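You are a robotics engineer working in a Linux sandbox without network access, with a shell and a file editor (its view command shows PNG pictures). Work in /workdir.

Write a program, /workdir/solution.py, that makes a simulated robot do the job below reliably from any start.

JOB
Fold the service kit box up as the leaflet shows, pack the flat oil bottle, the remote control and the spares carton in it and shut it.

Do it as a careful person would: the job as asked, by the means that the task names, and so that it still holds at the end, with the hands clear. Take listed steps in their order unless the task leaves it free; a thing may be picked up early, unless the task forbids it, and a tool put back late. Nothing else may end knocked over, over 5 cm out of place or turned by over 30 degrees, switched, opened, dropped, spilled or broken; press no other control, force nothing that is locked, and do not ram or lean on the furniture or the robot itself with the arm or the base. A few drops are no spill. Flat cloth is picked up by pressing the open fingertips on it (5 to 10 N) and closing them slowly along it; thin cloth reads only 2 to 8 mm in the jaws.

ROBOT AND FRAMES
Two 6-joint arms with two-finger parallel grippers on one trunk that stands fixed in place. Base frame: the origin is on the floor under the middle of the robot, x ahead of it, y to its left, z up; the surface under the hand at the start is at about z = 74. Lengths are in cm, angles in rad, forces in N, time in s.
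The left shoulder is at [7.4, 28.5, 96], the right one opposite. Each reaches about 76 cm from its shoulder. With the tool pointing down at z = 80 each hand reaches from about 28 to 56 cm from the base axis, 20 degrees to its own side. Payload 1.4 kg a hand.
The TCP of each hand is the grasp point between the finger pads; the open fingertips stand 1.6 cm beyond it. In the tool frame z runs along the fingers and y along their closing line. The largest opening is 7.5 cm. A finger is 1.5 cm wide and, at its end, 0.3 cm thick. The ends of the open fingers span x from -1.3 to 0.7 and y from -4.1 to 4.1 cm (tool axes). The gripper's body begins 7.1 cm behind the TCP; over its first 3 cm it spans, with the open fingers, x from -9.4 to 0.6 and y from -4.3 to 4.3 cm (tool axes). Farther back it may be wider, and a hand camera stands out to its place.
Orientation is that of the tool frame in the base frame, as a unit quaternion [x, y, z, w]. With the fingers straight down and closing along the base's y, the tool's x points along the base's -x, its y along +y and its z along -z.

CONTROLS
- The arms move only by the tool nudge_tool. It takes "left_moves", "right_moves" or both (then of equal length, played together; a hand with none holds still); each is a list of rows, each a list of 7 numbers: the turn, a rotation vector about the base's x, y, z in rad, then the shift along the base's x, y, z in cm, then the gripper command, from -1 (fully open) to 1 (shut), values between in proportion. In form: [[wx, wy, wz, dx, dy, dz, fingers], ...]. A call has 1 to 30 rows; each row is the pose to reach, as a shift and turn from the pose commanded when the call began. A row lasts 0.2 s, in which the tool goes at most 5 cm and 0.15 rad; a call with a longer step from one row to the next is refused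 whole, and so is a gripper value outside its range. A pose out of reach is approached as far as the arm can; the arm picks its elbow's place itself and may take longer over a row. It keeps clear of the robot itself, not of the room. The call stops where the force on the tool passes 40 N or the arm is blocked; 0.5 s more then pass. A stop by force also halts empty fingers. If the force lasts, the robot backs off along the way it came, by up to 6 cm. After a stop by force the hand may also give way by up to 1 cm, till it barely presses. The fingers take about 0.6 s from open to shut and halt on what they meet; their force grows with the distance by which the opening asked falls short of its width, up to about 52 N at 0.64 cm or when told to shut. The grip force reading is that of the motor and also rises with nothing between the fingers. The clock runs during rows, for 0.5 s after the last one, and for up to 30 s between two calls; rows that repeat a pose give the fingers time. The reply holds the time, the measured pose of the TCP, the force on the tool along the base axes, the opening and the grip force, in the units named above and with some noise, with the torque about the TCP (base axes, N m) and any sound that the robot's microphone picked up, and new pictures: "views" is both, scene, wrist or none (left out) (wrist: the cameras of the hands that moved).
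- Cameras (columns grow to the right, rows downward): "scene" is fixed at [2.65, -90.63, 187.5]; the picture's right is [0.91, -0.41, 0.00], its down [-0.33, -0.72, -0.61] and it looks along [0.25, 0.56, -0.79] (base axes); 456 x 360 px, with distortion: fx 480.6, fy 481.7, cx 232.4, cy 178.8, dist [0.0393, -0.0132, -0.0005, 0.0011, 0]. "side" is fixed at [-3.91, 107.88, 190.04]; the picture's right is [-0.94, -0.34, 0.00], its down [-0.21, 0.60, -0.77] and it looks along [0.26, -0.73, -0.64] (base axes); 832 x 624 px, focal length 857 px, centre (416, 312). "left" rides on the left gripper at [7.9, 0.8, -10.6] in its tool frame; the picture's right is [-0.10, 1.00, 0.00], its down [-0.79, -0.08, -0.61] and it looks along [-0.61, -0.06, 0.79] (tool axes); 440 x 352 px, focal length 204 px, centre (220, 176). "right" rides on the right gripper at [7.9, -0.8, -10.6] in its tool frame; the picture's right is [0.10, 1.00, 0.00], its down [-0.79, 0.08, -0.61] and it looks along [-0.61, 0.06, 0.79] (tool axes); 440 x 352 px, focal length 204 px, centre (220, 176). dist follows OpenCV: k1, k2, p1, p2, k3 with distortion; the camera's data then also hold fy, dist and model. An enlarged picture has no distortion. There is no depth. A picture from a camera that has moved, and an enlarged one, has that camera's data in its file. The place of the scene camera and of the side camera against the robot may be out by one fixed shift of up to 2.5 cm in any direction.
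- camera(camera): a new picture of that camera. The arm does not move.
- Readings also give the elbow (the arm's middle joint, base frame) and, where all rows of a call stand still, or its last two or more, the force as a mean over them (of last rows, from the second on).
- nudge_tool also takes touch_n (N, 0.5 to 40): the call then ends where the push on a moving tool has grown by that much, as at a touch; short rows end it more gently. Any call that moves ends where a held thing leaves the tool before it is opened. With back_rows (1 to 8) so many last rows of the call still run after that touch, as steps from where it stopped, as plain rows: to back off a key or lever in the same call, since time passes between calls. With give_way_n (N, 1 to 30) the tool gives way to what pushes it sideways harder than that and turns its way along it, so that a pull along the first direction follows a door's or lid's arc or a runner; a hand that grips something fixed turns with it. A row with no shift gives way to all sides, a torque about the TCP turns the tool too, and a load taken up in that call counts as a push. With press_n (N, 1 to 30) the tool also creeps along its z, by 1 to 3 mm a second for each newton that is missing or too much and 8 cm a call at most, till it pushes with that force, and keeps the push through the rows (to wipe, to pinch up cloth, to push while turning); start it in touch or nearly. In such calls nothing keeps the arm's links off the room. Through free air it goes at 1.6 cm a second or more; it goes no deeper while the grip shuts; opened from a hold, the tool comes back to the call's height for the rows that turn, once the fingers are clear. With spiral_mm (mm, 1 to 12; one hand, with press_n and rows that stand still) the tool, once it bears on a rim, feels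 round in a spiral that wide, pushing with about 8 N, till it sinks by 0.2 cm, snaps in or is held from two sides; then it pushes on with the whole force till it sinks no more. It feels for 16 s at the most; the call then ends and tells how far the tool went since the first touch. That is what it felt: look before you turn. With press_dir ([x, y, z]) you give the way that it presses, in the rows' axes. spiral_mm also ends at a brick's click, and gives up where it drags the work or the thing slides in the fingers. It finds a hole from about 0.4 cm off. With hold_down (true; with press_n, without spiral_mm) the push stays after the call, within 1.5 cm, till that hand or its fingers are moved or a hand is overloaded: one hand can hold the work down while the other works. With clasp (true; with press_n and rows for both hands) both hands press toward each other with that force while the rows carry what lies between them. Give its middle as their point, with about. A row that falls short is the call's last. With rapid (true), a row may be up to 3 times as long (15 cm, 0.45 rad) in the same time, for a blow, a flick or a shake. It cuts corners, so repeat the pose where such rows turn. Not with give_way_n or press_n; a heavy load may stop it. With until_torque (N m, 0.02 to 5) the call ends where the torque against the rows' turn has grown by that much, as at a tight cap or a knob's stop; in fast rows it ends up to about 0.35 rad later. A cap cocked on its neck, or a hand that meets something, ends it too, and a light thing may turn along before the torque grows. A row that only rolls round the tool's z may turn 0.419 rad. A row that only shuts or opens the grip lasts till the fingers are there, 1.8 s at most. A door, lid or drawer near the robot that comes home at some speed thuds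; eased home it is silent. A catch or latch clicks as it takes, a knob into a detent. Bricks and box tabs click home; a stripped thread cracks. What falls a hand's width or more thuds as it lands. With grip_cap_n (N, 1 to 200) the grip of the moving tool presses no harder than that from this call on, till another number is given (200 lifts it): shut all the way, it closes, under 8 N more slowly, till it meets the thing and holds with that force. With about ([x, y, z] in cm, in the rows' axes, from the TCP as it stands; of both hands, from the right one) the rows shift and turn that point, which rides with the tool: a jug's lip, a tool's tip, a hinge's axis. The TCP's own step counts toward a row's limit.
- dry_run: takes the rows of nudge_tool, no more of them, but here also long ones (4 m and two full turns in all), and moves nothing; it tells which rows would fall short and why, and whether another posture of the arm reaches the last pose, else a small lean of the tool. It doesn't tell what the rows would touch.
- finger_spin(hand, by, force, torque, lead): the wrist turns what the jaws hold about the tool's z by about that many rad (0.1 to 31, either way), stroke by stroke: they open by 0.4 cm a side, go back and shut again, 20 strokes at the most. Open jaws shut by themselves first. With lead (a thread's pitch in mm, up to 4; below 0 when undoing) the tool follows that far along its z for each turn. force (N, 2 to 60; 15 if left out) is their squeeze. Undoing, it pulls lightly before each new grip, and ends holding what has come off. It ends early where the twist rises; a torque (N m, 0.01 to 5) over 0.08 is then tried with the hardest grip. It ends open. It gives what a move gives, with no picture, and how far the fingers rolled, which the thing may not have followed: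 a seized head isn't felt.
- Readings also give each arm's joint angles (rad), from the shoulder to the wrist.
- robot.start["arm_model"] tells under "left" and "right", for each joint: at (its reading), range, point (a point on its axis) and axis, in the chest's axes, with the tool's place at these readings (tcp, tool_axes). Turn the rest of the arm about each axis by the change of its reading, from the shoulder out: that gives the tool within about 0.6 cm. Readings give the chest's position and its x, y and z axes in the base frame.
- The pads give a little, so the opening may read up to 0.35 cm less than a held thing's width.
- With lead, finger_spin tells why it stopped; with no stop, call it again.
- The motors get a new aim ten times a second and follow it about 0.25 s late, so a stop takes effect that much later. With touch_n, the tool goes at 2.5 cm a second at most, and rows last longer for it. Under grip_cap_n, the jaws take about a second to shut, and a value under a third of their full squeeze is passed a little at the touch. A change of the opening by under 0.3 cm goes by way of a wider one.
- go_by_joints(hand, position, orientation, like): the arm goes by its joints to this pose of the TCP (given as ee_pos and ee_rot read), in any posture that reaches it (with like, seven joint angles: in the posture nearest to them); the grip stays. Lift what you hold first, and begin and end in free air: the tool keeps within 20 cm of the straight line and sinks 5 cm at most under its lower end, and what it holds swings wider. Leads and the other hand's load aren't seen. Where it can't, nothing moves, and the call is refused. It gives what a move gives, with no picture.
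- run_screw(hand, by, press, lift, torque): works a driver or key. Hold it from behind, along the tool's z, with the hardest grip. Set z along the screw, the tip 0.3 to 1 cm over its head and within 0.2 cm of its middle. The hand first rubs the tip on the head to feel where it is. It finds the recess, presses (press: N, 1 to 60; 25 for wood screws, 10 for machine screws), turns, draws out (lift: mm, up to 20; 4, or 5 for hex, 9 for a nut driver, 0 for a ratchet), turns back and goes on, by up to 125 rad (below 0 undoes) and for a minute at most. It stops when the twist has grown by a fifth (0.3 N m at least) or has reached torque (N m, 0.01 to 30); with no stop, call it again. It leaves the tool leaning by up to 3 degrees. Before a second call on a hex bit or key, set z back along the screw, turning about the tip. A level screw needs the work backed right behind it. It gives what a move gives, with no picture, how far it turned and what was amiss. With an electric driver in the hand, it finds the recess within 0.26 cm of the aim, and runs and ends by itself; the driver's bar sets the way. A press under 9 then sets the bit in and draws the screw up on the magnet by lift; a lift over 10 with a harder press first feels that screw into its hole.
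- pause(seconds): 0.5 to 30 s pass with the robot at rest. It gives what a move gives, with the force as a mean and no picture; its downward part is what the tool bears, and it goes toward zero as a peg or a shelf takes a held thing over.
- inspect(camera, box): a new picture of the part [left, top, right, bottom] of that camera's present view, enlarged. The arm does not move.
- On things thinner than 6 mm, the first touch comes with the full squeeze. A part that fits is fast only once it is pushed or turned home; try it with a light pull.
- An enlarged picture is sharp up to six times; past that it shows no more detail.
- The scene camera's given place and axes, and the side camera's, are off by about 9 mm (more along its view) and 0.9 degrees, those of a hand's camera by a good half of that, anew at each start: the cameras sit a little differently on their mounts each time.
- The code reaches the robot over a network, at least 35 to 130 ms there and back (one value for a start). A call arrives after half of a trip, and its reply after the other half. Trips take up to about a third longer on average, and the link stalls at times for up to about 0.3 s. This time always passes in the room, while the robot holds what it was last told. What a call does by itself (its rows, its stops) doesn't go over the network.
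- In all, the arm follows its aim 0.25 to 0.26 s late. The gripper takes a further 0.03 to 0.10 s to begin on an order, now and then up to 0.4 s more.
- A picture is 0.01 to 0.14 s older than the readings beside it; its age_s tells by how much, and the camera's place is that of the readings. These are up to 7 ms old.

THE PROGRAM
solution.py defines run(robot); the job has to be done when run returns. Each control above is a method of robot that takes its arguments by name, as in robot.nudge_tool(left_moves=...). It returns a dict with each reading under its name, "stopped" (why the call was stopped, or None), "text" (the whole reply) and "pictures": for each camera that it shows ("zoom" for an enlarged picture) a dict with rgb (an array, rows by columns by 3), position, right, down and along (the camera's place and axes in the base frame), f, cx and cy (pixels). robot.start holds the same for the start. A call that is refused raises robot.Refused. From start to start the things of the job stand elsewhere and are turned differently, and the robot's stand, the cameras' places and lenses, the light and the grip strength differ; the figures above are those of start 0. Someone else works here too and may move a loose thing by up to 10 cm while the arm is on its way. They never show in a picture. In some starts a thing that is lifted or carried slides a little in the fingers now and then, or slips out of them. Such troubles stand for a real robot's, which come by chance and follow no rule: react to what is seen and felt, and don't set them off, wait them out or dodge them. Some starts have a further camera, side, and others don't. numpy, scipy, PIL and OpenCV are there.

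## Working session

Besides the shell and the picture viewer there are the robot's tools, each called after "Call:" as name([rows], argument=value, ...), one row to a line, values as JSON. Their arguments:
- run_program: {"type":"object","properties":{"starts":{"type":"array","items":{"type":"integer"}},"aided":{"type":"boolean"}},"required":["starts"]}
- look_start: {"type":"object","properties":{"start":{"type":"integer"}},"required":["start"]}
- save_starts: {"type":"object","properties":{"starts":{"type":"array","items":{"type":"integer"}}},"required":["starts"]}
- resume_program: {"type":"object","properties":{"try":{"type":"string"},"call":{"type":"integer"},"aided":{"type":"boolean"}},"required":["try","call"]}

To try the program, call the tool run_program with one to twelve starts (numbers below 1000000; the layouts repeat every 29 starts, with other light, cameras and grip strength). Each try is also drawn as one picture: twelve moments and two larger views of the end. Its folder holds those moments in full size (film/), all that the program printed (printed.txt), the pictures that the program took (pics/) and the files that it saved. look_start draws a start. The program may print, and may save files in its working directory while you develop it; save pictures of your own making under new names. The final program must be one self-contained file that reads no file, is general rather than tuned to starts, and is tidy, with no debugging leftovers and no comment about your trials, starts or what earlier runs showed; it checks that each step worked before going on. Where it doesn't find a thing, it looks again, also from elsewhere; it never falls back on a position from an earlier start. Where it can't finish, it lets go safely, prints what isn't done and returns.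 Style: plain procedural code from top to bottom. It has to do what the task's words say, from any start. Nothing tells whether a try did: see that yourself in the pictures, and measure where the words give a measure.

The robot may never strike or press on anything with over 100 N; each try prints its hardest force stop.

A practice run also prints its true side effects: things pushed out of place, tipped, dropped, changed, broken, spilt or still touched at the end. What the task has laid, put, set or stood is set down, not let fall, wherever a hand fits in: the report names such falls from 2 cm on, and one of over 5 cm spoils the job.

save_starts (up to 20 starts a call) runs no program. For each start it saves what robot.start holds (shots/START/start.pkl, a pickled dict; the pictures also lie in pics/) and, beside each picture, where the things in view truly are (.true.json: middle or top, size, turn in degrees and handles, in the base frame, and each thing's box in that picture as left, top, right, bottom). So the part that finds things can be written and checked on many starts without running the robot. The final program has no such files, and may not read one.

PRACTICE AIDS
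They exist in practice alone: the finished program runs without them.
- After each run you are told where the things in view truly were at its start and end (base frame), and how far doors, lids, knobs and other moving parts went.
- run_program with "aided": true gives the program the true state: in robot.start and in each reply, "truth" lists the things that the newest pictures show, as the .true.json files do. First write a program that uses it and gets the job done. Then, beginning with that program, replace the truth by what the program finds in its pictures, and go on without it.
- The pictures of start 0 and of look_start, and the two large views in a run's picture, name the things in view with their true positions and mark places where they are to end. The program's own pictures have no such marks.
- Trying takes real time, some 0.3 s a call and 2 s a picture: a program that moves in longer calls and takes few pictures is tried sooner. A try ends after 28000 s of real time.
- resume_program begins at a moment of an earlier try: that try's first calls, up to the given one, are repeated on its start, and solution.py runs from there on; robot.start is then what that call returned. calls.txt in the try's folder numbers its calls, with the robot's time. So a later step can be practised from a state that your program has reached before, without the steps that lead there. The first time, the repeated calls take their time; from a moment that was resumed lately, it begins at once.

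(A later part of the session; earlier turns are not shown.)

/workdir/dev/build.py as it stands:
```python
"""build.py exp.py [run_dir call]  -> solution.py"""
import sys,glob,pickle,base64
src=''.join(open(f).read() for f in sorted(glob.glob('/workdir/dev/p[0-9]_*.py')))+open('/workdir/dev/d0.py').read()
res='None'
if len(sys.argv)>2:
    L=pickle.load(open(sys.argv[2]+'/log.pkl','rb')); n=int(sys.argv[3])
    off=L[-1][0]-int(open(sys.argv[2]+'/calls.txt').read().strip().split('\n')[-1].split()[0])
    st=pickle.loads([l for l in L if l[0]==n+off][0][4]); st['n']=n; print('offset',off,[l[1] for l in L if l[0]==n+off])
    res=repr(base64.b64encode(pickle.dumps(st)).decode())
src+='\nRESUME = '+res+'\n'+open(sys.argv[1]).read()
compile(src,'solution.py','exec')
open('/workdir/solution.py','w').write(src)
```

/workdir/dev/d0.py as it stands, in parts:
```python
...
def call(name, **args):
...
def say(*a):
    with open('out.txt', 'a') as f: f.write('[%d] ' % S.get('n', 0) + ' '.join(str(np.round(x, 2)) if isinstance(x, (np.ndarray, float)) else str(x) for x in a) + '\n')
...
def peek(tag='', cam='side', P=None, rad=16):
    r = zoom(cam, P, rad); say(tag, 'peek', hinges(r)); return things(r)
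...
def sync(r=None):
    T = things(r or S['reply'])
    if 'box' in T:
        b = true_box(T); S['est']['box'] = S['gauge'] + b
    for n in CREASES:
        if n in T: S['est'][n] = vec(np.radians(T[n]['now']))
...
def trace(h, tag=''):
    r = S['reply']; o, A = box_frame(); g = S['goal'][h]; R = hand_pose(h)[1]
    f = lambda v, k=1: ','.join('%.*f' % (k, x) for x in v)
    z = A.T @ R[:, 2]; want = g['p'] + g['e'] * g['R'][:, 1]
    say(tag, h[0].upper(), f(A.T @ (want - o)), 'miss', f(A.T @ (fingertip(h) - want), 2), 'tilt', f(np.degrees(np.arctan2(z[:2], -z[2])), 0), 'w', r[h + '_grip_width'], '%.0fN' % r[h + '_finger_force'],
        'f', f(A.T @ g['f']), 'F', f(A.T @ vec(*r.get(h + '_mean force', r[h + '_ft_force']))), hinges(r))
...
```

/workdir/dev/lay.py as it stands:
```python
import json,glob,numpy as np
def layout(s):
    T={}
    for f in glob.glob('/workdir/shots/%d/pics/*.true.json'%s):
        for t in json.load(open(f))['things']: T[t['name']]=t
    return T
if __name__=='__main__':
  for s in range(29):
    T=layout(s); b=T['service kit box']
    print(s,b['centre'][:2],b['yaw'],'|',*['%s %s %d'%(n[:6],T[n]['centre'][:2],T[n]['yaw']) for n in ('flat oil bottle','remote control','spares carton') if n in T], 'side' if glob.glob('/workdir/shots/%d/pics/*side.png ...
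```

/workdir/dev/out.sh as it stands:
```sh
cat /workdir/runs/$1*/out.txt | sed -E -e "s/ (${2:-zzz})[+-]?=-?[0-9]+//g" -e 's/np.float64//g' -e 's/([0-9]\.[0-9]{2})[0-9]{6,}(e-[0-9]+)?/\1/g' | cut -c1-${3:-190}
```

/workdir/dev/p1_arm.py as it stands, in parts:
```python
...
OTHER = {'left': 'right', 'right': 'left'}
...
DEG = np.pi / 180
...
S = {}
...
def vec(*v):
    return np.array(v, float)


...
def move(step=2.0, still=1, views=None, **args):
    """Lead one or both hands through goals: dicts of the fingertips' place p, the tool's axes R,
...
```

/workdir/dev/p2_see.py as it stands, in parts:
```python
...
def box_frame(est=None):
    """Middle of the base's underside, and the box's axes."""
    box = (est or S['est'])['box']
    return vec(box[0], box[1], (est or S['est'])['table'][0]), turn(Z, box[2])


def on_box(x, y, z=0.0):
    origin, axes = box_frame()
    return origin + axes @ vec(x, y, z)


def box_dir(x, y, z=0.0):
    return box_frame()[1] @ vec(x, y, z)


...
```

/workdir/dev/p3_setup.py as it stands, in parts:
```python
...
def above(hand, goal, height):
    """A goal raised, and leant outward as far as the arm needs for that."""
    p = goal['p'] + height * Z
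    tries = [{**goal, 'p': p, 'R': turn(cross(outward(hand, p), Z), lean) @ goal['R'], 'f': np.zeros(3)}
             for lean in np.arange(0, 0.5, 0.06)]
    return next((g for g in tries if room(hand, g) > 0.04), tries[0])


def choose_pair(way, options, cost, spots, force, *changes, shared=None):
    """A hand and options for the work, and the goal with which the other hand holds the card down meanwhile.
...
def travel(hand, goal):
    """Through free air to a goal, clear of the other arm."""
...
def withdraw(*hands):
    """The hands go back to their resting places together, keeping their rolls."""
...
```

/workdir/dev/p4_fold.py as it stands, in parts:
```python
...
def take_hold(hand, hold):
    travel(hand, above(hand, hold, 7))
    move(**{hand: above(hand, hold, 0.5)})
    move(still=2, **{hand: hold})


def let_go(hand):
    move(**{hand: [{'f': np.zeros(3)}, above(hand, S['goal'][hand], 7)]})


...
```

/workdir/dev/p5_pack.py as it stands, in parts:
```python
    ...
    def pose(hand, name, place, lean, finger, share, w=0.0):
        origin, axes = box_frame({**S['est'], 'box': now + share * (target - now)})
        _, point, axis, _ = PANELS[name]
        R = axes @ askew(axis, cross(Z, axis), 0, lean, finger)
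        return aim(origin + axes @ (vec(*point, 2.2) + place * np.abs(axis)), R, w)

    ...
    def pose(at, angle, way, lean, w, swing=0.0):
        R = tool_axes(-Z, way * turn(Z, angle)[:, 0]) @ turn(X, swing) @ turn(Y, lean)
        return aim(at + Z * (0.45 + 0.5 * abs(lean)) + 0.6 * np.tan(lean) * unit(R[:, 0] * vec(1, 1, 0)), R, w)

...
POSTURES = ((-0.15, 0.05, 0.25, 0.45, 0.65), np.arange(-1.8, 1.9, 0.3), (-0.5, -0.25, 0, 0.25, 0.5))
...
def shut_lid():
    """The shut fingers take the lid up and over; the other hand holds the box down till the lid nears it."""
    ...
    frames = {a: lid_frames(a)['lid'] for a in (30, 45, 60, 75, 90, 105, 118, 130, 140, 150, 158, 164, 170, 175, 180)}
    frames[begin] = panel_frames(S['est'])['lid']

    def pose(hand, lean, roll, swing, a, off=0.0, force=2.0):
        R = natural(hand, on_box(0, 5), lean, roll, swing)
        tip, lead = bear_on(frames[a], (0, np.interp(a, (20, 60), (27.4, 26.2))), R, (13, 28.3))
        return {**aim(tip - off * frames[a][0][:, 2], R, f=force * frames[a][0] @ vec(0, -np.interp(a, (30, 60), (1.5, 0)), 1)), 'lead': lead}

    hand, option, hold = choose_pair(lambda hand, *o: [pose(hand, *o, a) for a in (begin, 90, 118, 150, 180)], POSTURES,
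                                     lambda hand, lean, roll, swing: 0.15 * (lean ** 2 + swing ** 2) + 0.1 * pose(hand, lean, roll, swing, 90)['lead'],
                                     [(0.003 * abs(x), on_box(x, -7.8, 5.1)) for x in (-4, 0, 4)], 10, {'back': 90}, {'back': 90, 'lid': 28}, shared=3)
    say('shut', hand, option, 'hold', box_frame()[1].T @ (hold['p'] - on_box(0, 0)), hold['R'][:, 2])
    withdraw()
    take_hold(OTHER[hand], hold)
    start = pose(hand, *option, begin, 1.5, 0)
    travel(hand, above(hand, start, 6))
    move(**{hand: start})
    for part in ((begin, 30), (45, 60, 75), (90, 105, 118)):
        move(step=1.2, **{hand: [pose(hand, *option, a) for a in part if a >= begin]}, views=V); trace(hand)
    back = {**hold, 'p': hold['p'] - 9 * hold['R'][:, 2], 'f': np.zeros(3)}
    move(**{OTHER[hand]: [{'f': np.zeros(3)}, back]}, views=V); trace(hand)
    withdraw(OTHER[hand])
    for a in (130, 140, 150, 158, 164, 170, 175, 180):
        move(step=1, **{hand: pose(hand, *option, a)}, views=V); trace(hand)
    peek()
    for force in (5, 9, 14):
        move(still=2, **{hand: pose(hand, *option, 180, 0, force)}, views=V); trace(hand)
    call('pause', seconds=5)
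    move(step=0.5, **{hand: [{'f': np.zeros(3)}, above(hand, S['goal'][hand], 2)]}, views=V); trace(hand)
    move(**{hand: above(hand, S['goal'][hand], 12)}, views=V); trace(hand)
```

```bash
cd /workdir && sh dev/out.sh 049 'front|top|inner|side|ear' | tail -n +6
```

```text
[543] high [(1.6), (1.9), (2.3)] [ 1.78 -6.18  0.32]
[543] ear rear+ left (0.25, (-1.8), -0.5) hold [ 0.  -2.   0.3] [ 0.21  0.13 -0.97]
[549]  L 6.5,9.2,3.0 miss -0.40,-0.61,-0.18 tilt -1,-31 w 0.0 43N f -0.3,-1.5,0.0 F 0.6,-0.1,1.0 rear+=88 wing+=92 rear-=75 box [39.1, -7.0, 74.1] 0.0 t0
[550]  L 6.2,7.8,3.0 miss 0.24,-0.25,0.03 tilt 0,-31 w 0.0 42N f 0.4,-0.1,0.9 F -1.7,0.1,1.4 rear+=108 wing+=92 rear-=75
[551]  L 6.5,6.4,3.0 miss 0.31,0.09,0.10 tilt 1,-31 w 0.0 42N f 0.6,0.7,1.2 F -2.3,1.7,0.2 rear+=125 wing+=92 rear-=75
[552]  L 7.2,5.3,3.0 miss 0.35,0.17,0.13 tilt 0,-31 w 0.0 43N f 0.7,0.7,1.1 F -2.8,0.5,0.5 rear+=144 wing+=92 rear-=75
[553]  L 7.9,4.6,3.0 miss 0.11,0.12,0.02 tilt -0,-31 w 0.0 43N f 0.7,0.7,0.8 F -2.5,2.9,1.3 rear+=156 wing+=92 rear-=75
[554]  L 7.9,4.6,3.0 miss 0.10,0.12,0.03 tilt -0,-31 w 0.0 42N f 0.7,0.4,0.7 F -3.0,2.0,0.7 rear+=156 wing+=92 rear-=75
[556]  L 6.5,9.1,9.0 miss -0.11,0.03,-0.36 tilt -0,-31 w 0.0 43N f 0.0,0.0,0.0 F -0.2,0.7,-0.9 rear+=93 wing+=92 rear-=75
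[557] high [(1.6), (1.9), (2.0)] [-0.07 -0.06  0.55]
[557] ear rear- left (0.45, (-1.8), -0.25) hold [-0.  -2.   0.3] [ 0.04  0.03 -1.  ]
[564]  L -6.5,9.2,3.0 miss 0.44,-0.82,0.08 tilt 10,-31 w 0.0 42N f 0.3,-1.5,0.0 F 0.4,0.1,0.8 rear+=93 rear-=88 wing-=93 box [39.2, -6.9, 74.1] 0.0 t0
[565]  L -6.2,7.8,3.0 miss -0.13,-0.33,-0.03 tilt 9,-30 w 0.0 42N f -0.8,1.4,2.4 F -0.2,1.1,0.3 rear+=93 rear-=101 wing-=93
[566]  L -6.5,6.4,3.0 miss -0.33,-0.06,-0.12 tilt 9,-30 w 0.0 43N f -1.3,2.7,3.4 F -0.4,0.7,0.4 rear+=93 rear-=118 wing-=93
[567]  L -7.1,5.4,3.0 miss -0.42,0.30,-0.35 tilt 8,-29 w 0.0 42N f -1.4,3.5,3.8 F -0.1,0.9,0.4 rear+=93 rear-=132 wing-=93
[568]  L -7.7,4.7,3.0 miss -0.42,0.27,-0.43 tilt 8,-29 w 0.0 43N f -1.4,3.7,4.1 F 1.5,0.1,-0.9 rear+=93 rear-=150 wing-=93
[569]  L -7.7,4.7,3.0 miss -0.35,0.30,-0.39 tilt 8,-29 w 0.0 42N f -1.1,3.7,4.6 F 1.1,1.4,-0.4 rear+=93 rear-=149 wing-=93
[571]  L -6.4,9.1,9.0 miss -0.06,-0.21,-0.13 tilt 10,-30 w 0.0 42N f 0.0,0.0,0.0 F 1.0,-0.7,-2.1 rear+=93 rear-=88 wing-=93
[574]  peek flap=102 wing+=92 wing-=93
[574] raise left (0, (-0.44), 1, 0.7) hold [0.  0.  0.3] [ 0.05  0.34 -0.94]
[580]  L 0.0,28.1,1.1 miss -0.34,0.03,-0.25 tilt 28,11 w 0.24 25N f 0.0,0.0,0.0 F -0.7,0.3,1.4 flap=101 rear-=88 wing-=93
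[581]  L 0.0,26.0,9.1 miss -0.32,0.06,-0.06 tilt 31,27 w 0.24 25N f -0.0,-0.6,1.4 F -0.6,3.4,-0.3 back=16 lid=12 flap=90 rear+=93 rear-=88
[582]  L 0.0,20.8,15.6 miss -0.23,-0.07,0.14 tilt 37,44 w 0.24 26N f -0.0,-1.1,1.0 F 0.1,2.8,-0.8 back=40 lid=12 flap=82 rear+=93 rear-=88
[584]  L 0.0,26.0,9.1 miss -0.27,0.02,0.27 tilt 31,28 w 0.24 25N f 0.0,0.0,0.0 F -0.2,-1.9,0.3 back=23 lid=3 flap=92 rear+=93 rear-=88
[586]  L -2.0,24.0,16.6 miss -0.37,-0.00,0.08 tilt 31,27 w 3.04 0N f 0.0,0.0,0.0 F 0.5,-0.3,-0.5 back=14 flap=92 rear+=93 rear-=88 wing-=93
[589]  peek lid=-1 flap=92 wing+=92 rear-=88 wing-=93
[589] shut left (0.25, (-0.89), -0.25) hold [-4.  -7.8  5.1] [ 0.04  0.02 -1.  ]
[595]  L -0.0,25.5,8.0 miss -0.13,-1.23,0.05 tilt 3,-24 w 0.0 46N f 0.0,-3.6,0.2 F -0.5,0.2,-0.6 flap=104 wing+=92 rear-=88 wing-=93
[596]  L 0.0,13.4,17.4 miss -0.40,-1.02,0.32 tilt 3,-24 w 0.0 45N f 0.0,-1.9,0.5 F -2.6,0.5,0.2 flap=103 wing+=92 rear-=88 wing-=93
[597]  L 0.0,2.2,16.8 miss -0.66,-0.76,-0.15 tilt 3,-23 w 0.0 45N f 0.0,-1.8,-0.9 F -2.7,2.0,-0.3 back=15 rear+=93 rear-=88 wing-=93
[598]  L 0.0,2.2,16.8 miss -0.60,-0.77,-0.11 tilt 3,-23 w 0.0 45N f 0.0,-1.8,-0.9 F -3.0,2.2,1.0 back=15 rear+=93 rear-=88 wing-=93
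[600]  L 0.0,-0.1,15.3 miss -0.44,-0.55,-0.39 tilt 3,-23 w 0.0 45N f -0.0,-1.5,-1.3 F -2.2,1.8,-0.4 back=15 rear+=93 rear-=88 wing-=93
[601]  L 0.0,-1.8,13.7 miss -0.59,-0.38,-0.43 tilt 3,-22 w 0.0 45N f -0.0,-1.3,-1.5 F -2.2,1.0,-0.5 back=15 rear+=93 rear-=88 wing-=93
[602]  L 0.0,-3.2,11.8 miss -0.52,-0.20,-0.68 tilt 3,-22 w 0.0 45N f 0.0,-1.0,-1.7 F -0.1,2.2,0.0 back=15 rear+=93 rear-=88 wing-=93
[603]  L -0.0,-4.1,10.1 miss -0.56,-0.22,-0.64 tilt 3,-22 w 0.0 45N f -0.0,-0.7,-1.9 F -1.6,1.3,-0.5 back=15 rear+=93 rear-=88 wing-=93
[604]  L -0.0,-4.5,8.8 miss -0.65,0.06,-1.09 tilt 2,-21 w 0.0 45N f 0.0,-0.6,-1.9 F -2.0,1.3,-0.4 back=15 rear+=93 rear-=88 wing-=93
[605]  L 0.0,-4.9,7.4 miss -0.47,-0.00,-0.93 tilt 3,-21 w 0.0 46N f 0.0,-0.3,-2.0 F -0.1,-0.1,0.8 back=15 rear+=93 rear-=88 wing-=93
[606]  L -0.0,-5.0,6.3 miss -0.58,0.17,-0.94 tilt 3,-21 w 0.0 45N f 0.0,-0.2,-2.0 F 0.5,0.1,1.3 back=15 rear+=93 rear-=88 wing-=93
[607]  L -0.0,-5.1,5.2 miss -0.58,0.24,-0.98 tilt 3,-21 w 0.0 46N f -0.0,-0.0,-2.0 F 0.0,0.4,0.9 back=15 rear+=93 rear-=88 wing-=93
[608]  peek back=15 rear+=93 rear-=88
[609]  L -0.0,-5.1,5.2 miss -0.81,0.86,-2.40 tilt 2,-19 w 0.0 45N f 0.0,-0.0,-5.0 F 0.0,-0.0,0.3 back=15 rear+=93 rear-=88
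[610]  L -0.0,-5.1,5.2 miss -1.14,2.09,-4.30 tilt 1,-15 w 0.0 45N f -0.0,-0.0,-9.0 F -0.2,-0.1,0.7 back=15 rear+=93 rear-=88
[611]  L -0.0,-5.1,5.2 miss -1.38,2.29,-4.69 tilt 1,-15 w 0.0 45N f -0.0,-0.0,-14.0 F 0.8,-0.9,6.1 back=15 rear+=93 rear-=88
[613]  L -0.0,-5.1,7.2 miss -0.23,-0.10,-0.48 tilt 3,-21 w 0.0 45N f 0.0,0.0,0.0 F 0.1,-0.1,0.1 back=15 rear+=93 rear-=88
[614]  L -0.0,-5.1,19.2 miss -0.58,0.08,-1.23 tilt 5,-24 w 0.0 45N f 0.0,0.0,0.0 F -2.4,1.7,-1.3 back=15 rear+=93 rear-=88
[616]  peek back=15 flap=103 wing+=92 wing-=93
[618]  peek back=15 flap=103 wing+=92 wing-=93
```

```bash
cd /workdir && sed -i 's/np.interp(a, (20, 60), (27.4, 26.2))/np.interp(a, (20, 60), (26.9, 26.0))/' dev/p5_pack.py && cat > dev/e38.py <<'EOF'
def main(robot):
    sync(); S['est']['back'] = vec(15 * DEG); S['est']['lid'] = vec(0)
    shut_lid(); withdraw(); peek(); call('pause', seconds=10); peek()
EOF
sed -n 586,590p runs/049_start7/calls.txt; tail -32 runs/049_start7/calls.txt | head -5; python3 dev/build.py dev/e38.py runs/049_start7 588 && python3 dev/mock.py 7 runs/049_start7 588 2>&1 | tail -30 | cut -c1-200
```

```text
586 1356.0 s nudge_tool
587 1358.4 s nudge_tool
588 1361.2 s nudge_tool
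589 1361.3 s inspect
590 1365.5 s nudge_tool
587 1358.4 s nudge_tool
588 1361.2 s nudge_tool
589 1361.3 s inspect
590 1365.5 s nudge_tool
591 1367.1 s nudge_tool
offset 0 ['nudge_tool']
[588] shut left (0.25, np.float64(-0.8999999999999999), -0.25) hold [-4.  -7.8  5.1] [ 0.04  0.02 -1.  ]
[607]  peek 
[615]  peek 
[617]  peek 
 cpu 2.5 sim 62 calls 24
```

Call:
resume_program(try="049_start7", call=588, aided=true)

```text
start 7: the program ran to its end; ended at 1425 s after 29 calls; force stops 0; side effects: none; picture: runs/050_start7/film.png
truly, at the start (base frame, cm): service kit box middle [41.3, -7.9, 74.1], turned -10.0 degrees; flat oil bottle middle [42.3, -39.9, 75.0], turned 101.0 degrees; service kit box inside top [41.3, -7.7, 74.3], turned -10.0 degrees; remote control middle [30.0, -34.9, 74.8], turned -107.0 degrees; spares carton middle [30.3, 27.5, 75.0], turned -177.0 degrees; service kit box left back ear middle [30.9, 4.7, 74.1], turned to 0.0 degrees (shut 90.0, open 0.0); service kit box inner wall middle [38.4, -23.6, 74.1], turned to -0.0 degrees (shut 90.0, open 0.0); service kit box wall top middle [38.9, -21.0, 74.1], turned to -0.0 degrees (shut 90.0, open 0.0); service kit box front wall middle [39.4, -18.3, 74.1], turned to -0.0 degrees (shut 90.0, open 0.0); service kit box left side middle [28.9, -5.6, 74.1], turned to 0.0 degrees (shut 90.0, open 0.0); service kit box left front ear middle [27.0, -16.2, 74.1], turned to -0.0 degrees (shut 90.0, open 0.0); service kit box left lid wing middle [33.7, 14.8, 74.1], turned to 0.0 degrees (shut 90.0, open 0.0); service kit box back wall middle [43.2, 2.5, 74.1], turned to -0.0 degrees (shut 90.0, open 0.0); service kit box right front ear middle [51.7, -20.7, 74.1],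 turned to -0.0 degrees (shut 90.0, open 0.0); service kit box lid middle [45.0, 12.4, 74.1], turned to 0.0 degrees (shut 90.0, open 0.0); service kit box right side middle [53.7, -10.1, 74.1], turned to 0.0 degrees (shut 90.0, open 0.0)
truly, at the end (base frame, cm): service kit box middle [39.2, -7.0, 74.1], turned 0.0 degrees; flat oil bottle middle [42.3, -39.9, 75.0], turned 101.0 degrees; service kit box inside top [39.2, -6.8, 74.3], turned 0.0 degrees; remote control middle [30.0, -34.9, 74.8], turned -107.0 degrees; spares carton middle [29.1, 28.0, 75.0], turned 167.0 degrees; service kit box lid flap middle [39.2, 20.4, 78.5], turned to 102.6 degrees (shut 90.0, open 0.0); service kit box left lid wing middle [29.6, 13.6, 77.6], turned to 92.8 degrees (shut 90.0, open 0.0); service kit box wall top middle [39.3, -14.9, 79.0], turned to 82.3 degrees (shut 90.0, open 0.0); service kit box left front ear middle [32.0, -14.9, 76.6], turned to 89.6 degrees (shut 90.0, open 0.0); service kit box front wall middle [39.3, -15.2, 76.6], turned to 89.5 degrees (shut 90.0, open 0.0); service kit box inner wall middle [39.3, -14.5, 76.7], turned to 96.8 degrees (shut 90.0, open 0.0); service kit box lid middle [39.2, 13.5, 75.8], turned to -1.5 degrees (shut 90.0, open 0.0); red lead middle [31.0, 46.7, 74.3]; service kit box right lid wing middle [48.8, 13.6, 77.6], turned to 91.7 degrees (shut 90.0, open 0.0); service kit box left side middle [29.1, -7.0, 76.6], turned to 89.6 degrees (shut 90.0, open 0.0); service kit box back wall middle [39.2, 3.6, 74.5], turned to 8.3 degrees (shut 90.0, open 0.0)
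truly, parts that move: service kit box left back ear turns from 90 (shut) to 0 (open) degrees: 0 at the start, 0 to 149.5 on the way, 88.4 at the end; service kit box inner wall turns from 90 (shut) to 0 (open) degrees: -0 at the start, -0 to 99.1 on the way, 96.8 at the end; service kit box wall top turns from 90 (shut) to 0 (open) degrees: -0 at the start, -0 to 82.3 on the way, 82.3 at the end; service kit box front wall turns from 90 (shut) to 0 (open) degrees: -0 at the start, -0 to 90 on the way, 89.5 at the end; service kit box left side turns from 90 (shut) to 0 (open) degrees: 0 at the start, 0 to 89.7 on the way, 89.6 at the end; service kit box left front ear turns from 90 (shut) to 0 (open) degrees: -0 at the start, -0 to 89.6 on the way, 89.6 at the end; service kit box left lid wing turns from 90 (shut) to 0 (open) degrees: 0 at the start, 0 to 92.9 on the way, 92.8 at the end; service kit box back wall turns from 90 (shut) to 0 (open) degrees: -0 at the start, -0.4 to 40.5 on the way, 8.3 at the end
```

```bash
cd /workdir && sh dev/out.sh 050 'top|inner|ear'
```

```text
[588] shut left (0.25, (-0.89), -0.25) hold [-4.  -7.8  5.1] [ 0.04  0.02 -1.  ]
[594]  L 0.0,25.3,7.4 miss -0.07,-1.22,0.21 tilt 3,-24 w 0.0 45N f 0.0,-3.6,0.2 F 0.3,0.4,0.5 front=90 back=8 lid=-2 flap=103 side+=90 wing+=92 side-=90 rear-=88 wing-=93 box [39.2, -7.0, 74
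[595]  L -0.0,13.3,17.2 miss -0.43,-1.02,0.29 tilt 3,-24 w 0.0 46N f 0.0,-1.9,0.5 F -1.3,1.0,-0.2 front=90 back=8 lid=-2 side+=90 rear+=93 wing+=92 side-=90 rear-=88 wing-=93
[596]  L 0.0,2.3,16.6 miss -0.53,-0.76,-0.20 tilt 3,-23 w 0.0 46N f 0.0,-1.8,-0.9 F -2.7,1.8,-2.1 front=90 back=8 lid=-2 side+=90 rear+=93 wing+=92 side-=90 rear-=88 wing-=93
[597]  L 0.0,2.3,16.6 miss -0.44,-0.83,-0.20 tilt 3,-23 w 0.0 46N f 0.0,-1.8,-0.9 F -2.3,1.3,-1.1 front=90 back=8 lid=-2 side+=90 rear+=93 wing+=92 side-=90 rear-=88 wing-=93
[599]  L 0.0,-0.0,15.1 miss -0.39,-0.53,-0.31 tilt 3,-23 w 0.0 45N f -0.0,-1.5,-1.3 F -1.8,2.5,-0.6 front=90 back=8 lid=-2 side+=90 rear+=93 wing+=92 side-=90 rear-=88 wing-=93
[600]  L 0.0,-1.7,13.5 miss -0.57,-0.36,-0.46 tilt 3,-22 w 0.0 46N f -0.0,-1.3,-1.5 F -1.5,2.9,0.0 front=90 back=8 lid=-2 side+=90 rear+=93 wing+=92 side-=90 rear-=88 wing-=93
[601]  L 0.0,-3.0,11.7 miss -0.58,-0.36,-0.72 tilt 3,-22 w 0.0 45N f 0.0,-1.0,-1.7 F -1.3,1.9,0.0 front=90 back=8 lid=-2 side+=90 rear+=93 wing+=92 side-=90 rear-=88 wing-=93
[602]  L -0.0,-3.9,10.0 miss -0.53,-0.19,-0.75 tilt 3,-22 w 0.0 46N f -0.0,-0.7,-1.9 F -0.8,1.3,0.3 front=90 back=8 lid=-2 side+=90 rear+=93 wing+=92 side-=90 rear-=88 wing-=93
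[603]  L 0.0,-4.3,8.7 miss -0.48,0.04,-0.96 tilt 2,-21 w 0.0 45N f 0.0,-0.6,-1.9 F -3.2,4.0,0.0 front=90 back=8 lid=-2 side+=90 rear+=93 wing+=92 side-=90 rear-=88 wing-=93
[604]  L 0.0,-4.7,7.4 miss -0.45,-0.03,-0.88 tilt 3,-21 w 0.0 46N f 0.0,-0.3,-2.0 F -0.6,1.0,0.5 front=90 back=8 lid=-2 side+=90 rear+=93 wing+=92 side-=90 rear-=88 wing-=93
[605]  L -0.0,-4.8,6.3 miss -0.59,0.16,-1.02 tilt 3,-21 w 0.0 46N f 0.0,-0.2,-2.0 F 1.1,-0.7,0.5 front=90 back=8 lid=-2 side+=90 rear+=93 wing+=92 side-=90 rear-=88 wing-=93
[606]  L -0.0,-4.9,5.2 miss -0.77,0.41,-1.53 tilt 2,-20 w 0.0 45N f -0.0,-0.0,-2.0 F -2.6,2.6,-0.5 front=90 back=8 lid=-2 side+=90 rear+=93 wing+=92 side-=90 rear-=88 wing-=93
[607]  peek front=90 back=8 lid=-2 side+=90 rear+=93 side-=90 rear-=88 wing-=93
[608]  L -0.0,-4.9,5.2 miss -0.73,0.92,-2.34 tilt 2,-19 w 0.0 46N f 0.0,-0.0,-5.0 F -0.5,1.2,0.5 front=90 back=8 lid=-2 side+=90 rear+=93 side-=90 rear-=88 wing-=93
[609]  L -0.0,-4.9,5.2 miss -1.38,2.34,-4.41 tilt 1,-15 w 0.0 46N f -0.0,-0.0,-9.0 F -0.9,1.1,0.5 front=90 back=8 lid=-2 side+=90 rear+=93 side-=90 rear-=88 wing-=93
[610]  L -0.0,-4.9,5.2 miss -1.45,2.37,-4.64 tilt 1,-14 w 0.0 45N f -0.0,-0.0,-14.0 F 0.8,-0.7,4.8 front=90 back=8 lid=-2 side+=90 rear+=93 side-=90 rear-=88 wing-=93
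[612]  L -0.0,-4.9,7.2 miss -0.18,-0.12,-0.43 tilt 4,-22 w 0.0 45N f 0.0,0.0,0.0 F -0.4,0.8,-0.2 front=90 back=8 lid=-2 side+=90 rear+=93 side-=90 rear-=88 wing-=93
[613]  L -0.0,-4.9,19.2 miss -0.55,0.02,-0.60 tilt 5,-25 w 0.0 45N f 0.0,0.0,0.0 F -0.9,1.2,-0.5 front=90 back=8 lid=-2 side+=90 rear+=93 side-=90 rear-=88 wing-=93
[615]  peek front=90 back=8 lid=-2 flap=103 wing+=92 side-=90 wing-=93
[617]  peek front=90 back=8 lid=-2 flap=103 wing+=92 side-=90 wing-=93
```

```bash
cd /workdir && python3 - <<'EOF'
p='dev/p5_pack.py'; s=open(p).read()
s=s.replace("""    start = pose(hand, *option, begin, 1.5, 0)
    travel(hand, above(hand, start, 6))
    move(**{hand: start})
    for part in ((begin, 30), (45, 60, 75), (90, 105, 118)):""","""    start = pose(hand, *option, begin, 0, 0)
    start['p'] = start['p'] + box_dir(0, 4)
    travel(hand, above(hand, start, 6))
    move(**{hand: start}, views=V); trace(hand)
    for part in ((begin,), (30,), (45,), (60, 75), (90, 105, 118)):""")
open(p,'w').write(s)
EOF
python3 dev/build.py dev/e38.py runs/049_start7 588
```

```text
offset 0 ['nudge_tool']
```

Call:
resume_program(try="049_start7", call=588, aided=true)

```text
start 7: the program ran to its end; ended at 1427 s after 31 calls; force stops 0; side effects: none; picture: runs/051_start7/film.png
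truly, at the start (base frame, cm): service kit box middle [41.3, -7.9, 74.1], turned -10.0 degrees; flat oil bottle middle [42.3, -39.9, 75.0], turned 101.0 degrees; service kit box inside top [41.3, -7.7, 74.3], turned -10.0 degrees; remote control middle [30.0, -34.9, 74.8], turned -107.0 degrees; spares carton middle [30.3, 27.5, 75.0], turned -177.0 degrees; service kit box left back ear middle [30.9, 4.7, 74.1], turned to 0.0 degrees (shut 90.0, open 0.0); service kit box inner wall middle [38.4, -23.6, 74.1], turned to -0.0 degrees (shut 90.0, open 0.0); service kit box wall top middle [38.9, -21.0, 74.1], turned to -0.0 degrees (shut 90.0, open 0.0); service kit box front wall middle [39.4, -18.3, 74.1], turned to -0.0 degrees (shut 90.0, open 0.0); service kit box left side middle [28.9, -5.6, 74.1], turned to 0.0 degrees (shut 90.0, open 0.0); service kit box left front ear middle [27.0, -16.2, 74.1], turned to -0.0 degrees (shut 90.0, open 0.0); service kit box left lid wing middle [33.7, 14.8, 74.1], turned to 0.0 degrees (shut 90.0, open 0.0); service kit box back wall middle [43.2, 2.5, 74.1], turned to -0.0 degrees (shut 90.0, open 0.0); service kit box right front ear middle [51.7, -20.7, 74.1], turned to -0.0 degrees (shut 90.0, open 0.0); service kit box lid middle [45.0, 12.4, 74.1], turned to 0.0 degrees (shut 90.0, open 0.0); service kit box right side middle [53.7, -10.1, 74.1], turned to 0.0 degrees (shut 90.0, open 0.0)
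truly, at the end (base frame, cm): service kit box middle [41.9, -36.3, 75.7], turned 6.0 degrees; flat oil bottle middle [43.1, -44.4, 75.0], turned 90.0 degrees; service kit box inside top [41.9, -36.1, 75.8], turned 6.0 degrees; remote control middle [28.2, -39.0, 74.8], turned -144.0 degrees; spares carton middle [29.1, 28.0, 75.0], turned 167.0 degrees; service kit box left lid wing middle [30.4, -19.5, 82.2], turned to 92.8 degrees (shut 90.0, open 0.0); service kit box left side middle [31.8, -37.0, 78.1], turned to 89.6 degrees (shut 90.0, open 0.0); service kit box left back ear middle [33.6, -29.0, 76.6], turned to 88.1 degrees (shut 90.0, open 0.0); service kit box lid flap middle [39.4, -12.8, 86.1], turned to 102.9 degrees (shut 90.0, open 0.0); service kit box lid middle [39.9, -17.7, 80.5], turned to 8.1 degrees (shut 90.0, open 0.0); service kit box left front ear middle [35.5, -44.3, 79.6], turned to 89.6 degrees (shut 90.0, open 0.0); service kit box wall top middle [42.7, -43.1, 81.9], turned to 83.8 degrees (shut 90.0, open 0.0); service kit box back wall middle [40.8, -26.2, 75.2], turned to 36.5 degrees (shut 90.0, open 0.0); service kit box inner wall middle [42.7, -43.1, 79.6], turned to 95.2 degrees (shut 90.0, open 0.0); service kit box front wall middle [42.8, -43.8, 79.6], turned to 89.4 degrees (shut 90.0, open 0.0); service kit box right back ear middle [48.5, -27.5, 76.6], turned to 92.3 degrees (shut 90.0, open 0.0)
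truly, parts that move: service kit box left back ear turns from 90 (shut) to 0 (open) degrees: 0 at the start, 0 to 90.1 on the way, 88.1 at the end; service kit box inner wall turns from 90 (shut) to 0 (open) degrees: -0 at the start, -0 to 99 on the way, 95.2 at the end; service kit box wall top turns from 90 (shut) to 0 (open) degrees: -0 at the start, -0 to 83.9 on the way, 83.8 at the end; service kit box front wall turns from 90 (shut) to 0 (open) degrees: -0 at the start, -0 to 90.5 on the way, 89.4 at the end; service kit box left side turns from 90 (shut) to 0 (open) degrees: 0 at the start, 0 to 89.6 on the way, 89.6 at the end; service kit box left front ear turns from 90 (shut) to 0 (open) degrees: -0 at the start, -0 to 89.6 on the way, 89.6 at the end; service kit box left lid wing turns from 90 (shut) to 0 (open) degrees: 0 at the start, 0 to 92.8 on the way, 92.8 at the end; service kit box back wall turns from 90 (shut) to 0 (open) degrees: -0 at the start, -0 to 90.6 on the way, 36.5 at the end
```

```bash
cd /workdir && sh dev/out.sh 051 'front|top|inner|ear|rear'
```

```text
[588] shut left (0.25, (-0.89), -0.25) hold [-4.  -7.8  5.1] [ 0.04  0.02 -1.  ]
[593]  L -0.0,31.3,1.1 miss -0.40,0.14,-0.28 tilt 2,-21 w 0.0 46N f 0.0,0.0,0.0 F -1.4,-0.6,0.0 back=14 lid=-1 flap=92 side+=90 wing+=92 side-=90 wing-=93 box [39.2, -6.9, 74.1] 0.0 t0
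[594]  L -0.0,27.3,1.1 miss -0.13,-0.11,0.23 tilt 2,-23 w 0.0 46N f 0.0,-3.4,1.2 F 1.2,5.0,0.9 back=15 lid=-1 flap=93 side+=90 wing+=92 side-=90 wing-=93 box [39.3, -7.1, 74.1] 0.0 t0
[595]  L 0.0,25.3,7.4 miss -0.07,-0.83,-0.06 tilt 3,-23 w 0.0 45N f 0.0,-3.6,0.2 F 0.0,1.9,-0.4 back=30 lid=5 flap=94 side+=90 wing+=92 side-=90 wing-=93 box [39.3, -7.1, 74.2] 0.0 t0
[596]  L 0.0,22.2,11.8 miss -0.08,-0.73,-0.01 tilt 3,-23 w 0.0 45N f 0.0,-2.5,0.4 F 0.2,1.1,-1.5 back=39 lid=8 flap=94 side+=90 wing+=92 side-=90 wing-=93 box [39.3, -7.1, 74.3] 0.0 t1
[597]  L -0.0,13.3,17.2 miss -0.09,-0.54,-0.02 tilt 3,-23 w 0.0 45N f 0.0,-1.9,0.5 F 0.8,1.4,0.3 back=65 lid=10 flap=94 side+=90 wing+=92 side-=90 wing-=93 box [39.3, -7.1, 74.5] 0.0 t3
[598]  L 0.0,2.3,16.6 miss -0.38,-0.21,-0.21 tilt 3,-22 w 0.0 46N f 0.0,-1.8,-0.9 F -1.5,3.2,-0.2 back=91 lid=25 flap=94 side+=90 wing+=92 side-=90 wing-=93 box [39.3, -7.1, 74.5] 0.0 t2
[599]  L 0.0,2.3,16.6 miss -0.51,-0.40,-0.20 tilt 3,-23 w 0.0 45N f 0.0,-1.8,-0.9 F -2.2,2.6,-0.2 back=50 lid=10 flap=94 side+=90 wing+=92 side-=90 wing-=93 box [40.7, -24.2, 74.1] 6.0 t0
[601]  L 0.0,-0.0,15.1 miss -0.43,-0.66,-0.21 tilt 3,-23 w 0.0 45N f -0.0,-1.5,-1.3 F -1.6,1.3,0.1 back=53 lid=11 flap=94 wing+=92 side-=90 wing-=93 box [40.8, -25.0, 74.1] 6.0 t0
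[602]  L 0.0,-1.7,13.5 miss -0.58,-0.33,-0.38 tilt 3,-22 w 0.0 46N f -0.0,-1.3,-1.5 F -1.8,1.5,-0.5 back=55 lid=11 flap=94 wing+=92 side-=90 wing-=93 box [40.9, -25.4, 74.1] 6.0 t0
[603]  L 0.0,-3.0,11.7 miss -0.44,-0.28,-0.47 tilt 3,-22 w 0.0 46N f 0.0,-1.0,-1.7 F -2.1,2.2,0.0 back=46 lid=10 flap=94 wing+=92 side-=90 wing-=93 box [41.5, -29.9, 74.1] 6.0 t0
[604]  L -0.0,-3.9,10.0 miss -0.44,-0.09,-0.77 tilt 3,-21 w 0.0 45N f -0.0,-0.7,-1.9 F 0.3,0.6,1.0 back=38 lid=8 flap=94 wing+=92 side-=90 wing-=93 box [41.9, -32.8, 74.1] 7.0 t0
[605]  L 0.0,-4.3,8.7 miss -0.28,-0.06,-0.61 tilt 3,-22 w 0.0 46N f 0.0,-0.6,-1.9 F 0.4,0.3,0.7 back=39 lid=9 flap=94 wing+=92 side-=90 wing-=93 box [41.9, -33.0, 74.1] 6.0 t0
[606]  L 0.0,-4.7,7.4 miss -0.43,0.15,-0.88 tilt 3,-21 w 0.0 46N f 0.0,-0.3,-2.0 F 0.7,-0.7,0.1 back=39 lid=8 flap=94 side+=90 wing+=92 side-=90 wing-=93
[607]  L -0.0,-4.8,6.3 miss -0.34,0.33,-0.54 tilt 3,-21 w 0.0 45N f 0.0,-0.2,-2.0 F -0.7,2.2,2.2 back=36 lid=8 flap=98 wing+=92 side-=90 wing-=93 box [42.0, -33.7, 74.2] 6.0 t0
[608]  L -0.0,-4.9,5.2 miss -0.44,0.49,0.18 tilt 3,-21 w 0.0 45N f -0.0,-0.0,-2.0 F -0.5,3.7,4.5 back=35 lid=8 flap=107 wing+=92 side-=90 wing-=93
[609]  peek back=35 lid=8 flap=107 wing+=92 side-=90 wing-=93
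[610]  L -0.0,-4.9,5.2 miss -0.90,1.54,-2.65 tilt 1,-18 w 0.0 45N f 0.0,-0.0,-5.0 F -0.1,0.6,1.1 back=34 lid=8 flap=107 wing+=92 side-=90 wing-=93 box [42.0, -35.4, 75.6] 6.0 t10
[611]  L -0.0,-4.9,5.2 miss -1.39,2.38,-4.44 tilt 1,-15 w 0.0 45N f -0.0,-0.0,-9.0 F -1.4,1.3,0.7 back=31 lid=7 flap=105 wing+=92 side-=90 wing-=93 box [42.0, -36.0, 76.1] 7.0 t14
[612]  L -0.0,-4.9,5.2 miss -1.37,2.67,-4.92 tilt 1,-14 w 0.0 45N f -0.0,-0.0,-14.0 F -0.4,0.7,6.0 back=31 lid=7 flap=104 wing+=92 side-=90 wing-=93 box [41.9, -36.1, 76.2] 7.0 t15
[614]  L -0.0,-4.9,7.2 miss -0.16,0.03,-0.38 tilt 4,-21 w 0.0 45N f 0.0,0.0,0.0 F 0.8,0.5,-0.8 back=37 lid=8 flap=103 wing+=92 side-=90 wing-=93 box [41.9, -36.3, 75.7] 6.0 t11
[615]  L -0.0,-4.9,19.2 miss -0.43,0.06,-0.88 tilt 5,-24 w 0.0 46N f 0.0,0.0,0.0 F 0.7,0.7,-1.0 back=36 lid=8 flap=103 wing+=92 side-=90 wing-=93
[617]  peek back=36 lid=8 flap=103 side-=90 wing-=93
[619]  peek back=36 lid=8 flap=103 side-=90 wing-=93
```

```bash
cd /workdir && python3 - <<'EOF'
p='dev/p5_pack.py'; s=open(p).read()
a=s.index("    hand, option, hold = choose_pair(lambda hand, *o: [pose(hand, *o, a) for a in (begin, 90, 118, 150, 180)]")
s=s[:a]+'''    hand, option, hold = choose_pair(lambda hand, *o: [pose(hand, *o, a) for a in (begin, 90, 118, 150, 180)], POSTURES,
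                                     lambda hand, lean, roll, swing: 0.15 * (lean ** 2 + swing ** 2) + 0.1 * pose(hand, lean, roll, swing, 90)['lead'],
                                     [(0.003 * abs(x), on_box(x, -7.85, 5.1)) for x in (-6, -3, 0, 3, 6)], 10,
                                     {'back': 90, 'lid': 28}, {'back': 90, 'lid': 45}, {'back': 90, 'lid': 60})
    say('shut', hand, option, 'hold', box_frame()[1].T @ (hold['p'] - on_box(0, 0)), hold['R'][:, 2], hold['R'][:, 1])
    withdraw()
    take_hold(OTHER[hand], hold); trace(OTHER[hand])
    start = pose(hand, *option, begin, 0, 0)
    start['p'] = start['p'] + box_dir(0, 4)
    travel(hand, above(hand, start, 6))
    move(**{hand: start})
    for part in ((begin, 30, 45, 60, 75), (90, 105, 118), (130, 140), (150,), (158,), (164,), (170,), (175,), (180,)):
        move(step=1.2, **{hand: [pose(hand, *option, a) for a in part if a >= begin]}, views=V); trace(hand)
    peek()
    for force in (5, 10):
        move(still=2, **{hand: pose(hand, *option, 180, 0, force)}, views=V); trace(hand)
    let_go(OTHER[hand]); withdraw(OTHER[hand])
    call('pause', seconds=20); peek()
    move(step=0.5, **{hand: [{'f': np.zeros(3)}, above(hand, S['goal'][hand], 1)]}, views=V); trace(hand)
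    for k in range(3):
        move(step=0.5, **{hand: above(hand, S['goal'][hand], 2)}, views=V); trace(hand)
    move(**{hand: above(hand, S['goal'][hand], 8)}, views=V); trace(hand)
'''
s=s.replace("np.interp(a, (20, 60), (26.9, 26.0))","np.interp(a, (20, 60, 120, 150), (26.9, 26.0, 26.0, 24.5))")
open(p,'w').write(s)
EOF
python3 dev/build.py dev/e38.py runs/049_start7 588;  python3 dev/mock.py 7 runs/049_start7 588 2>&1 | tail -30 | cut -c1-200
```

```text
offset 0 ['nudge_tool']
[588] shut left (0.45, np.float64(-0.5999999999999999), -0.25) hold [-6.   -7.85  5.1 ] [ 0.09  0.33 -0.94] [0.86 0.45 0.24]
[603]  peek 
[609]  peek 
[616]  peek 
[618]  peek 
 cpu 3.5 sim 77 calls 24
```

Call:
resume_program(try="049_start7", call=588, aided=true)

```text
start 7: the program ran to its end; ended at 1441 s after 30 calls; force stops 1, the hardest at 40 N; side effects: none; picture: runs/052_start7/film.png
truly, at the start (base frame, cm): service kit box middle [41.3, -7.9, 74.1], turned -10.0 degrees; flat oil bottle middle [42.3, -39.9, 75.0], turned 101.0 degrees; service kit box inside top [41.3, -7.7, 74.3], turned -10.0 degrees; remote control middle [30.0, -34.9, 74.8], turned -107.0 degrees; spares carton middle [30.3, 27.5, 75.0], turned -177.0 degrees; service kit box left back ear middle [30.9, 4.7, 74.1], turned to 0.0 degrees (shut 90.0, open 0.0); service kit box inner wall middle [38.4, -23.6, 74.1], turned to -0.0 degrees (shut 90.0, open 0.0); service kit box wall top middle [38.9, -21.0, 74.1], turned to -0.0 degrees (shut 90.0, open 0.0); service kit box front wall middle [39.4, -18.3, 74.1], turned to -0.0 degrees (shut 90.0, open 0.0); service kit box left side middle [28.9, -5.6, 74.1], turned to 0.0 degrees (shut 90.0, open 0.0); service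 kit box left front ear middle [27.0, -16.2, 74.1], turned to -0.0 degrees (shut 90.0, open 0.0); service kit box left lid wing middle [33.7, 14.8, 74.1], turned to 0.0 degrees (shut 90.0, open 0.0); service kit box back wall middle [43.2, 2.5, 74.1], turned to -0.0 degrees (shut 90.0, open 0.0); service kit box right front ear middle [51.7, -20.7, 74.1], turned to -0.0 degrees (shut 90.0, open 0.0); service kit box lid middle [45.0, 12.4, 74.1], turned to 0.0 degrees (shut 90.0, open 0.0); service kit box right side middle [53.7, -10.1, 74.1], turned to 0.0 degrees (shut 90.0, open 0.0)
truly, at the end (base frame, cm): service kit box middle [40.1, -8.2, 74.1], turned 1.0 degrees; flat oil bottle middle [42.3, -39.9, 75.0], turned 101.0 degrees; service kit box inside top [40.1, -8.0, 74.3], turned 1.0 degrees; remote control middle [30.0, -34.9, 74.8], turned -107.0 degrees; spares carton middle [29.1, 28.0, 75.0], turned 167.0 degrees; service kit box wall top middle [40.2, -16.0, 79.0], turned to 80.2 degrees (shut 90.0, open 0.0); service kit box front wall middle [40.2, -16.3, 76.6], turned to 89.5 degrees (shut 90.0, open 0.0); service kit box inner wall middle [40.2, -15.6, 76.7], turned to 98.9 degrees (shut 90.0, open 0.0); service kit box lid flap middle [40.0, -2.9, 91.6], turned to 102.2 degrees (shut 90.0, open 0.0); service kit box left side middle [30.0, -8.3, 76.6], turned to 89.7 degrees (shut 90.0, open 0.0); service kit box left lid wing middle [30.4, -1.1, 85.0], turned to 92.5 degrees (shut 90.0, open 0.0); service kit box lid middle [40.0, 1.0, 85.2], turned to 55.6 degrees (shut 90.0, open 0.0); red lead middle [31.0, 46.7, 74.3]; service kit box right side middle [50.3, -8.0, 76.6], turned to 89.7 degrees (shut 90.0, open 0.0); service kit box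 left back ear middle [32.5, -0.4, 76.6], turned to 88.2 degrees (shut 90.0, open 0.0); service kit box right lid wing middle [49.7, -0.8, 85.0], turned to 91.3 degrees (shut 90.0, open 0.0)
truly, parts that move: service kit box left back ear turns from 90 (shut) to 0 (open) degrees: 0 at the start, 0 to 90.1 on the way, 88.2 at the end; service kit box inner wall turns from 90 (shut) to 0 (open) degrees: -0 at the start, -0 to 99 on the way, 98.9 at the end; service kit box wall top turns from 90 (shut) to 0 (open) degrees: -0 at the start, -0 to 80.2 on the way, 80.2 at the end; service kit box front wall turns from 90 (shut) to 0 (open) degrees: -0 at the start, -0 to 90.5 on the way, 89.5 at the end; service kit box left side turns from 90 (shut) to 0 (open) degrees: 0 at the start, 0 to 89.8 on the way, 89.7 at the end; service kit box left front ear turns from 90 (shut) to 0 (open) degrees: -0 at the start, -0 to -0 on the way, -0 at the end; service kit box left lid wing turns from 90 (shut) to 0 (open) degrees: 0 at the start, 0 to 92.8 on the way, 92.5 at the end; service kit box back wall turns from 90 (shut) to 0 (open) degrees: -0 at the start, -0 to 90.6 on the way, 50.3 at the end
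```

```bash
cd /workdir && sh dev/out.sh 052 'front|top|inner|ear|rear|side'; ls runs/052_start7 | head -50
```

```text
[588] shut left (0.45, (-0.59), -0.25) hold [-6.   -7.85  5.1 ] [ 0.09  0.33 -0.94] [0.86 0.45 0.24]
[591]  R -6.0,-7.8,5.1 miss -0.12,0.34,-0.03 tilt 6,18 w 0.0 45N f 0.0,0.0,-10.0 F -1.7,-1.3,14.5 back=14 lid=-1 flap=92 wing-=93 box [39.2, -6.9, 74.1] 0.0 t0
[594]  L -0.0,13.4,17.2 miss -0.08,-0.61,0.03 tilt 12,-32 w 0.0 46N f 0.0,-1.9,0.5 F -1.4,1.2,-0.5 back=68 lid=10 flap=92 wing+=92 wing-=93 box [39.3, -6.9, 74.3] 0.0 t1
[595]  L -0.0,2.3,16.6 miss -0.38,-0.29,-0.08 tilt 11,-31 w 0.0 45N f 0.0,-1.8,-0.9 F -0.8,2.5,1.1 back=91 lid=27 flap=92 wing+=92 wing-=93
[596]  L -0.0,-0.9,12.9 miss -0.41,-0.71,0.21 tilt 11,-32 w 0.0 45N f -0.0,-1.3,-1.5 F -1.7,1.3,0.9 back=90 lid=50 flap=92 wing+=92 wing-=93 box [39.3, -6.9, 74.1] 0.0 t0
[597]  L -0.0,-1.7,10.9 miss -0.38,-0.66,0.16 tilt 11,-31 w 0.0 46N f 0.0,-1.0,-1.7 F -0.1,0.0,2.1 back=90 lid=60 flap=92 wing+=92 wing-=93
[598]  L 0.0,-2.5,9.5 miss -0.37,-0.38,0.15 tilt 11,-31 w 0.0 46N f -0.0,-0.7,-1.9 F 0.0,0.8,2.5 back=90 lid=67 flap=99 wing+=92 wing-=93
[599]  L -0.0,-2.9,8.4 miss -0.28,-0.39,0.20 tilt 11,-31 w 0.0 45N f 0.0,-0.6,-1.9 F 0.6,0.1,2.3 back=90 lid=73 flap=107 wing+=92 wing-=93
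[600]  L 0.0,-3.2,7.3 miss -0.40,-0.41,0.02 tilt 11,-31 w 0.0 45N f 0.0,-0.3,-2.0 F -0.3,0.4,1.8 back=90 lid=80 flap=112 wing+=92 wing-=93
[601]  L -0.0,-3.3,6.3 miss -0.38,-0.28,0.61 tilt 11,-31 w 0.0 46N f 0.0,-0.2,-2.0 F 0.0,1.2,4.4 back=90 lid=82 flap=114 wing+=92 wing-=93
[602]  L -0.0,-3.4,5.3 miss -0.32,-0.21,1.51 tilt 11,-31 w 0.0 45N f -0.0,-0.0,-2.0 F -0.6,4.1,10.0 back=90 lid=82 flap=114 wing+=92 wing-=93
[603]  peek back=90 lid=82 flap=114 wing+=92 wing-=93
[604]  L -0.0,-3.4,5.3 miss -0.35,-0.19,1.31 tilt 11,-31 w 0.0 46N f 0.0,-0.0,-5.0 F -0.5,4.1,11.0 back=89 lid=84 flap=114 wing+=92 wing-=93
[605]  L -0.0,-3.4,5.3 miss -0.30,-0.11,0.99 tilt 11,-30 w 0.0 45N f 0.0,-0.0,-10.0 F -1.3,3.6,15.4 back=87 lid=88 flap=114 wing+=92 wing-=93
[606] STOP stopped in row 6 (left hand): the force on the tool passed its limit at 40 N (the readings are from after the 
[609]  peek back=88 lid=93 flap=102 wing+=91 wing-=93 box [39.2, -6.6, 74.1] -1.0 t0
[610]  L -0.0,-3.4,6.3 miss 2.56,-3.35,4.78 tilt 17,-39 w 0.0 0N f 0.0,0.0,0.0 F -0.3,0.2,-0.8 back=85 lid=72 flap=102 wing+=91 wing-=93 box [40.1, -8.2, 74.1] 1.0 t0
[611]  L -0.0,-3.4,8.3 miss 2.36,-3.36,4.64 tilt 17,-39 w 0.0 0N f 0.0,0.0,0.0 F 0.4,-0.1,-0.1 back=78 lid=59 flap=102 wing+=91 wing-=92
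[612]  L -0.0,-3.4,10.3 miss 2.39,-3.39,4.57 tilt 17,-39 w 0.0 0N f 0.0,0.0,0.0 F 0.2,-0.2,-1.4 back=50 lid=56 flap=102 wing+=91 wing-=92
[613]  L -0.0,-3.4,12.3 miss 2.29,-3.29,4.58 tilt 17,-39 w 0.0 0N f 0.0,0.0,0.0 F -0.3,0.5,-0.5 back=50 lid=56 flap=102 wing+=91 wing-=92
[614]  L -0.0,-3.4,20.3 miss 2.23,-3.19,5.05 tilt 18,-39 w 0.0 0N f 0.0,0.0,0.0 F -2.2,1.6,-1.1 lid=56 flap=102 wing+=91 wing-=92
[616]  peek lid=56 flap=102 wing+=91 wing-=92
[618]  peek lid=56 flap=102 wing+=91 wing-=92
c594_left.png
c595_left.png
c596_left.png
c597_left.png
c598_left.png
c599_left.png
c600_left.png
c601_left.png
c602_left.png
c603_zoom.png
c604_left.png
c605_left.png
c609_zoom.png
c610_left.png
c611_left.png
c612_left.png
c613_left.png
c614_left.png
c616_zoom.png
c618_zoom.png
calls.txt
film
film.png
log.pkl
out.txt
pics
printed.txt
solution.py
```

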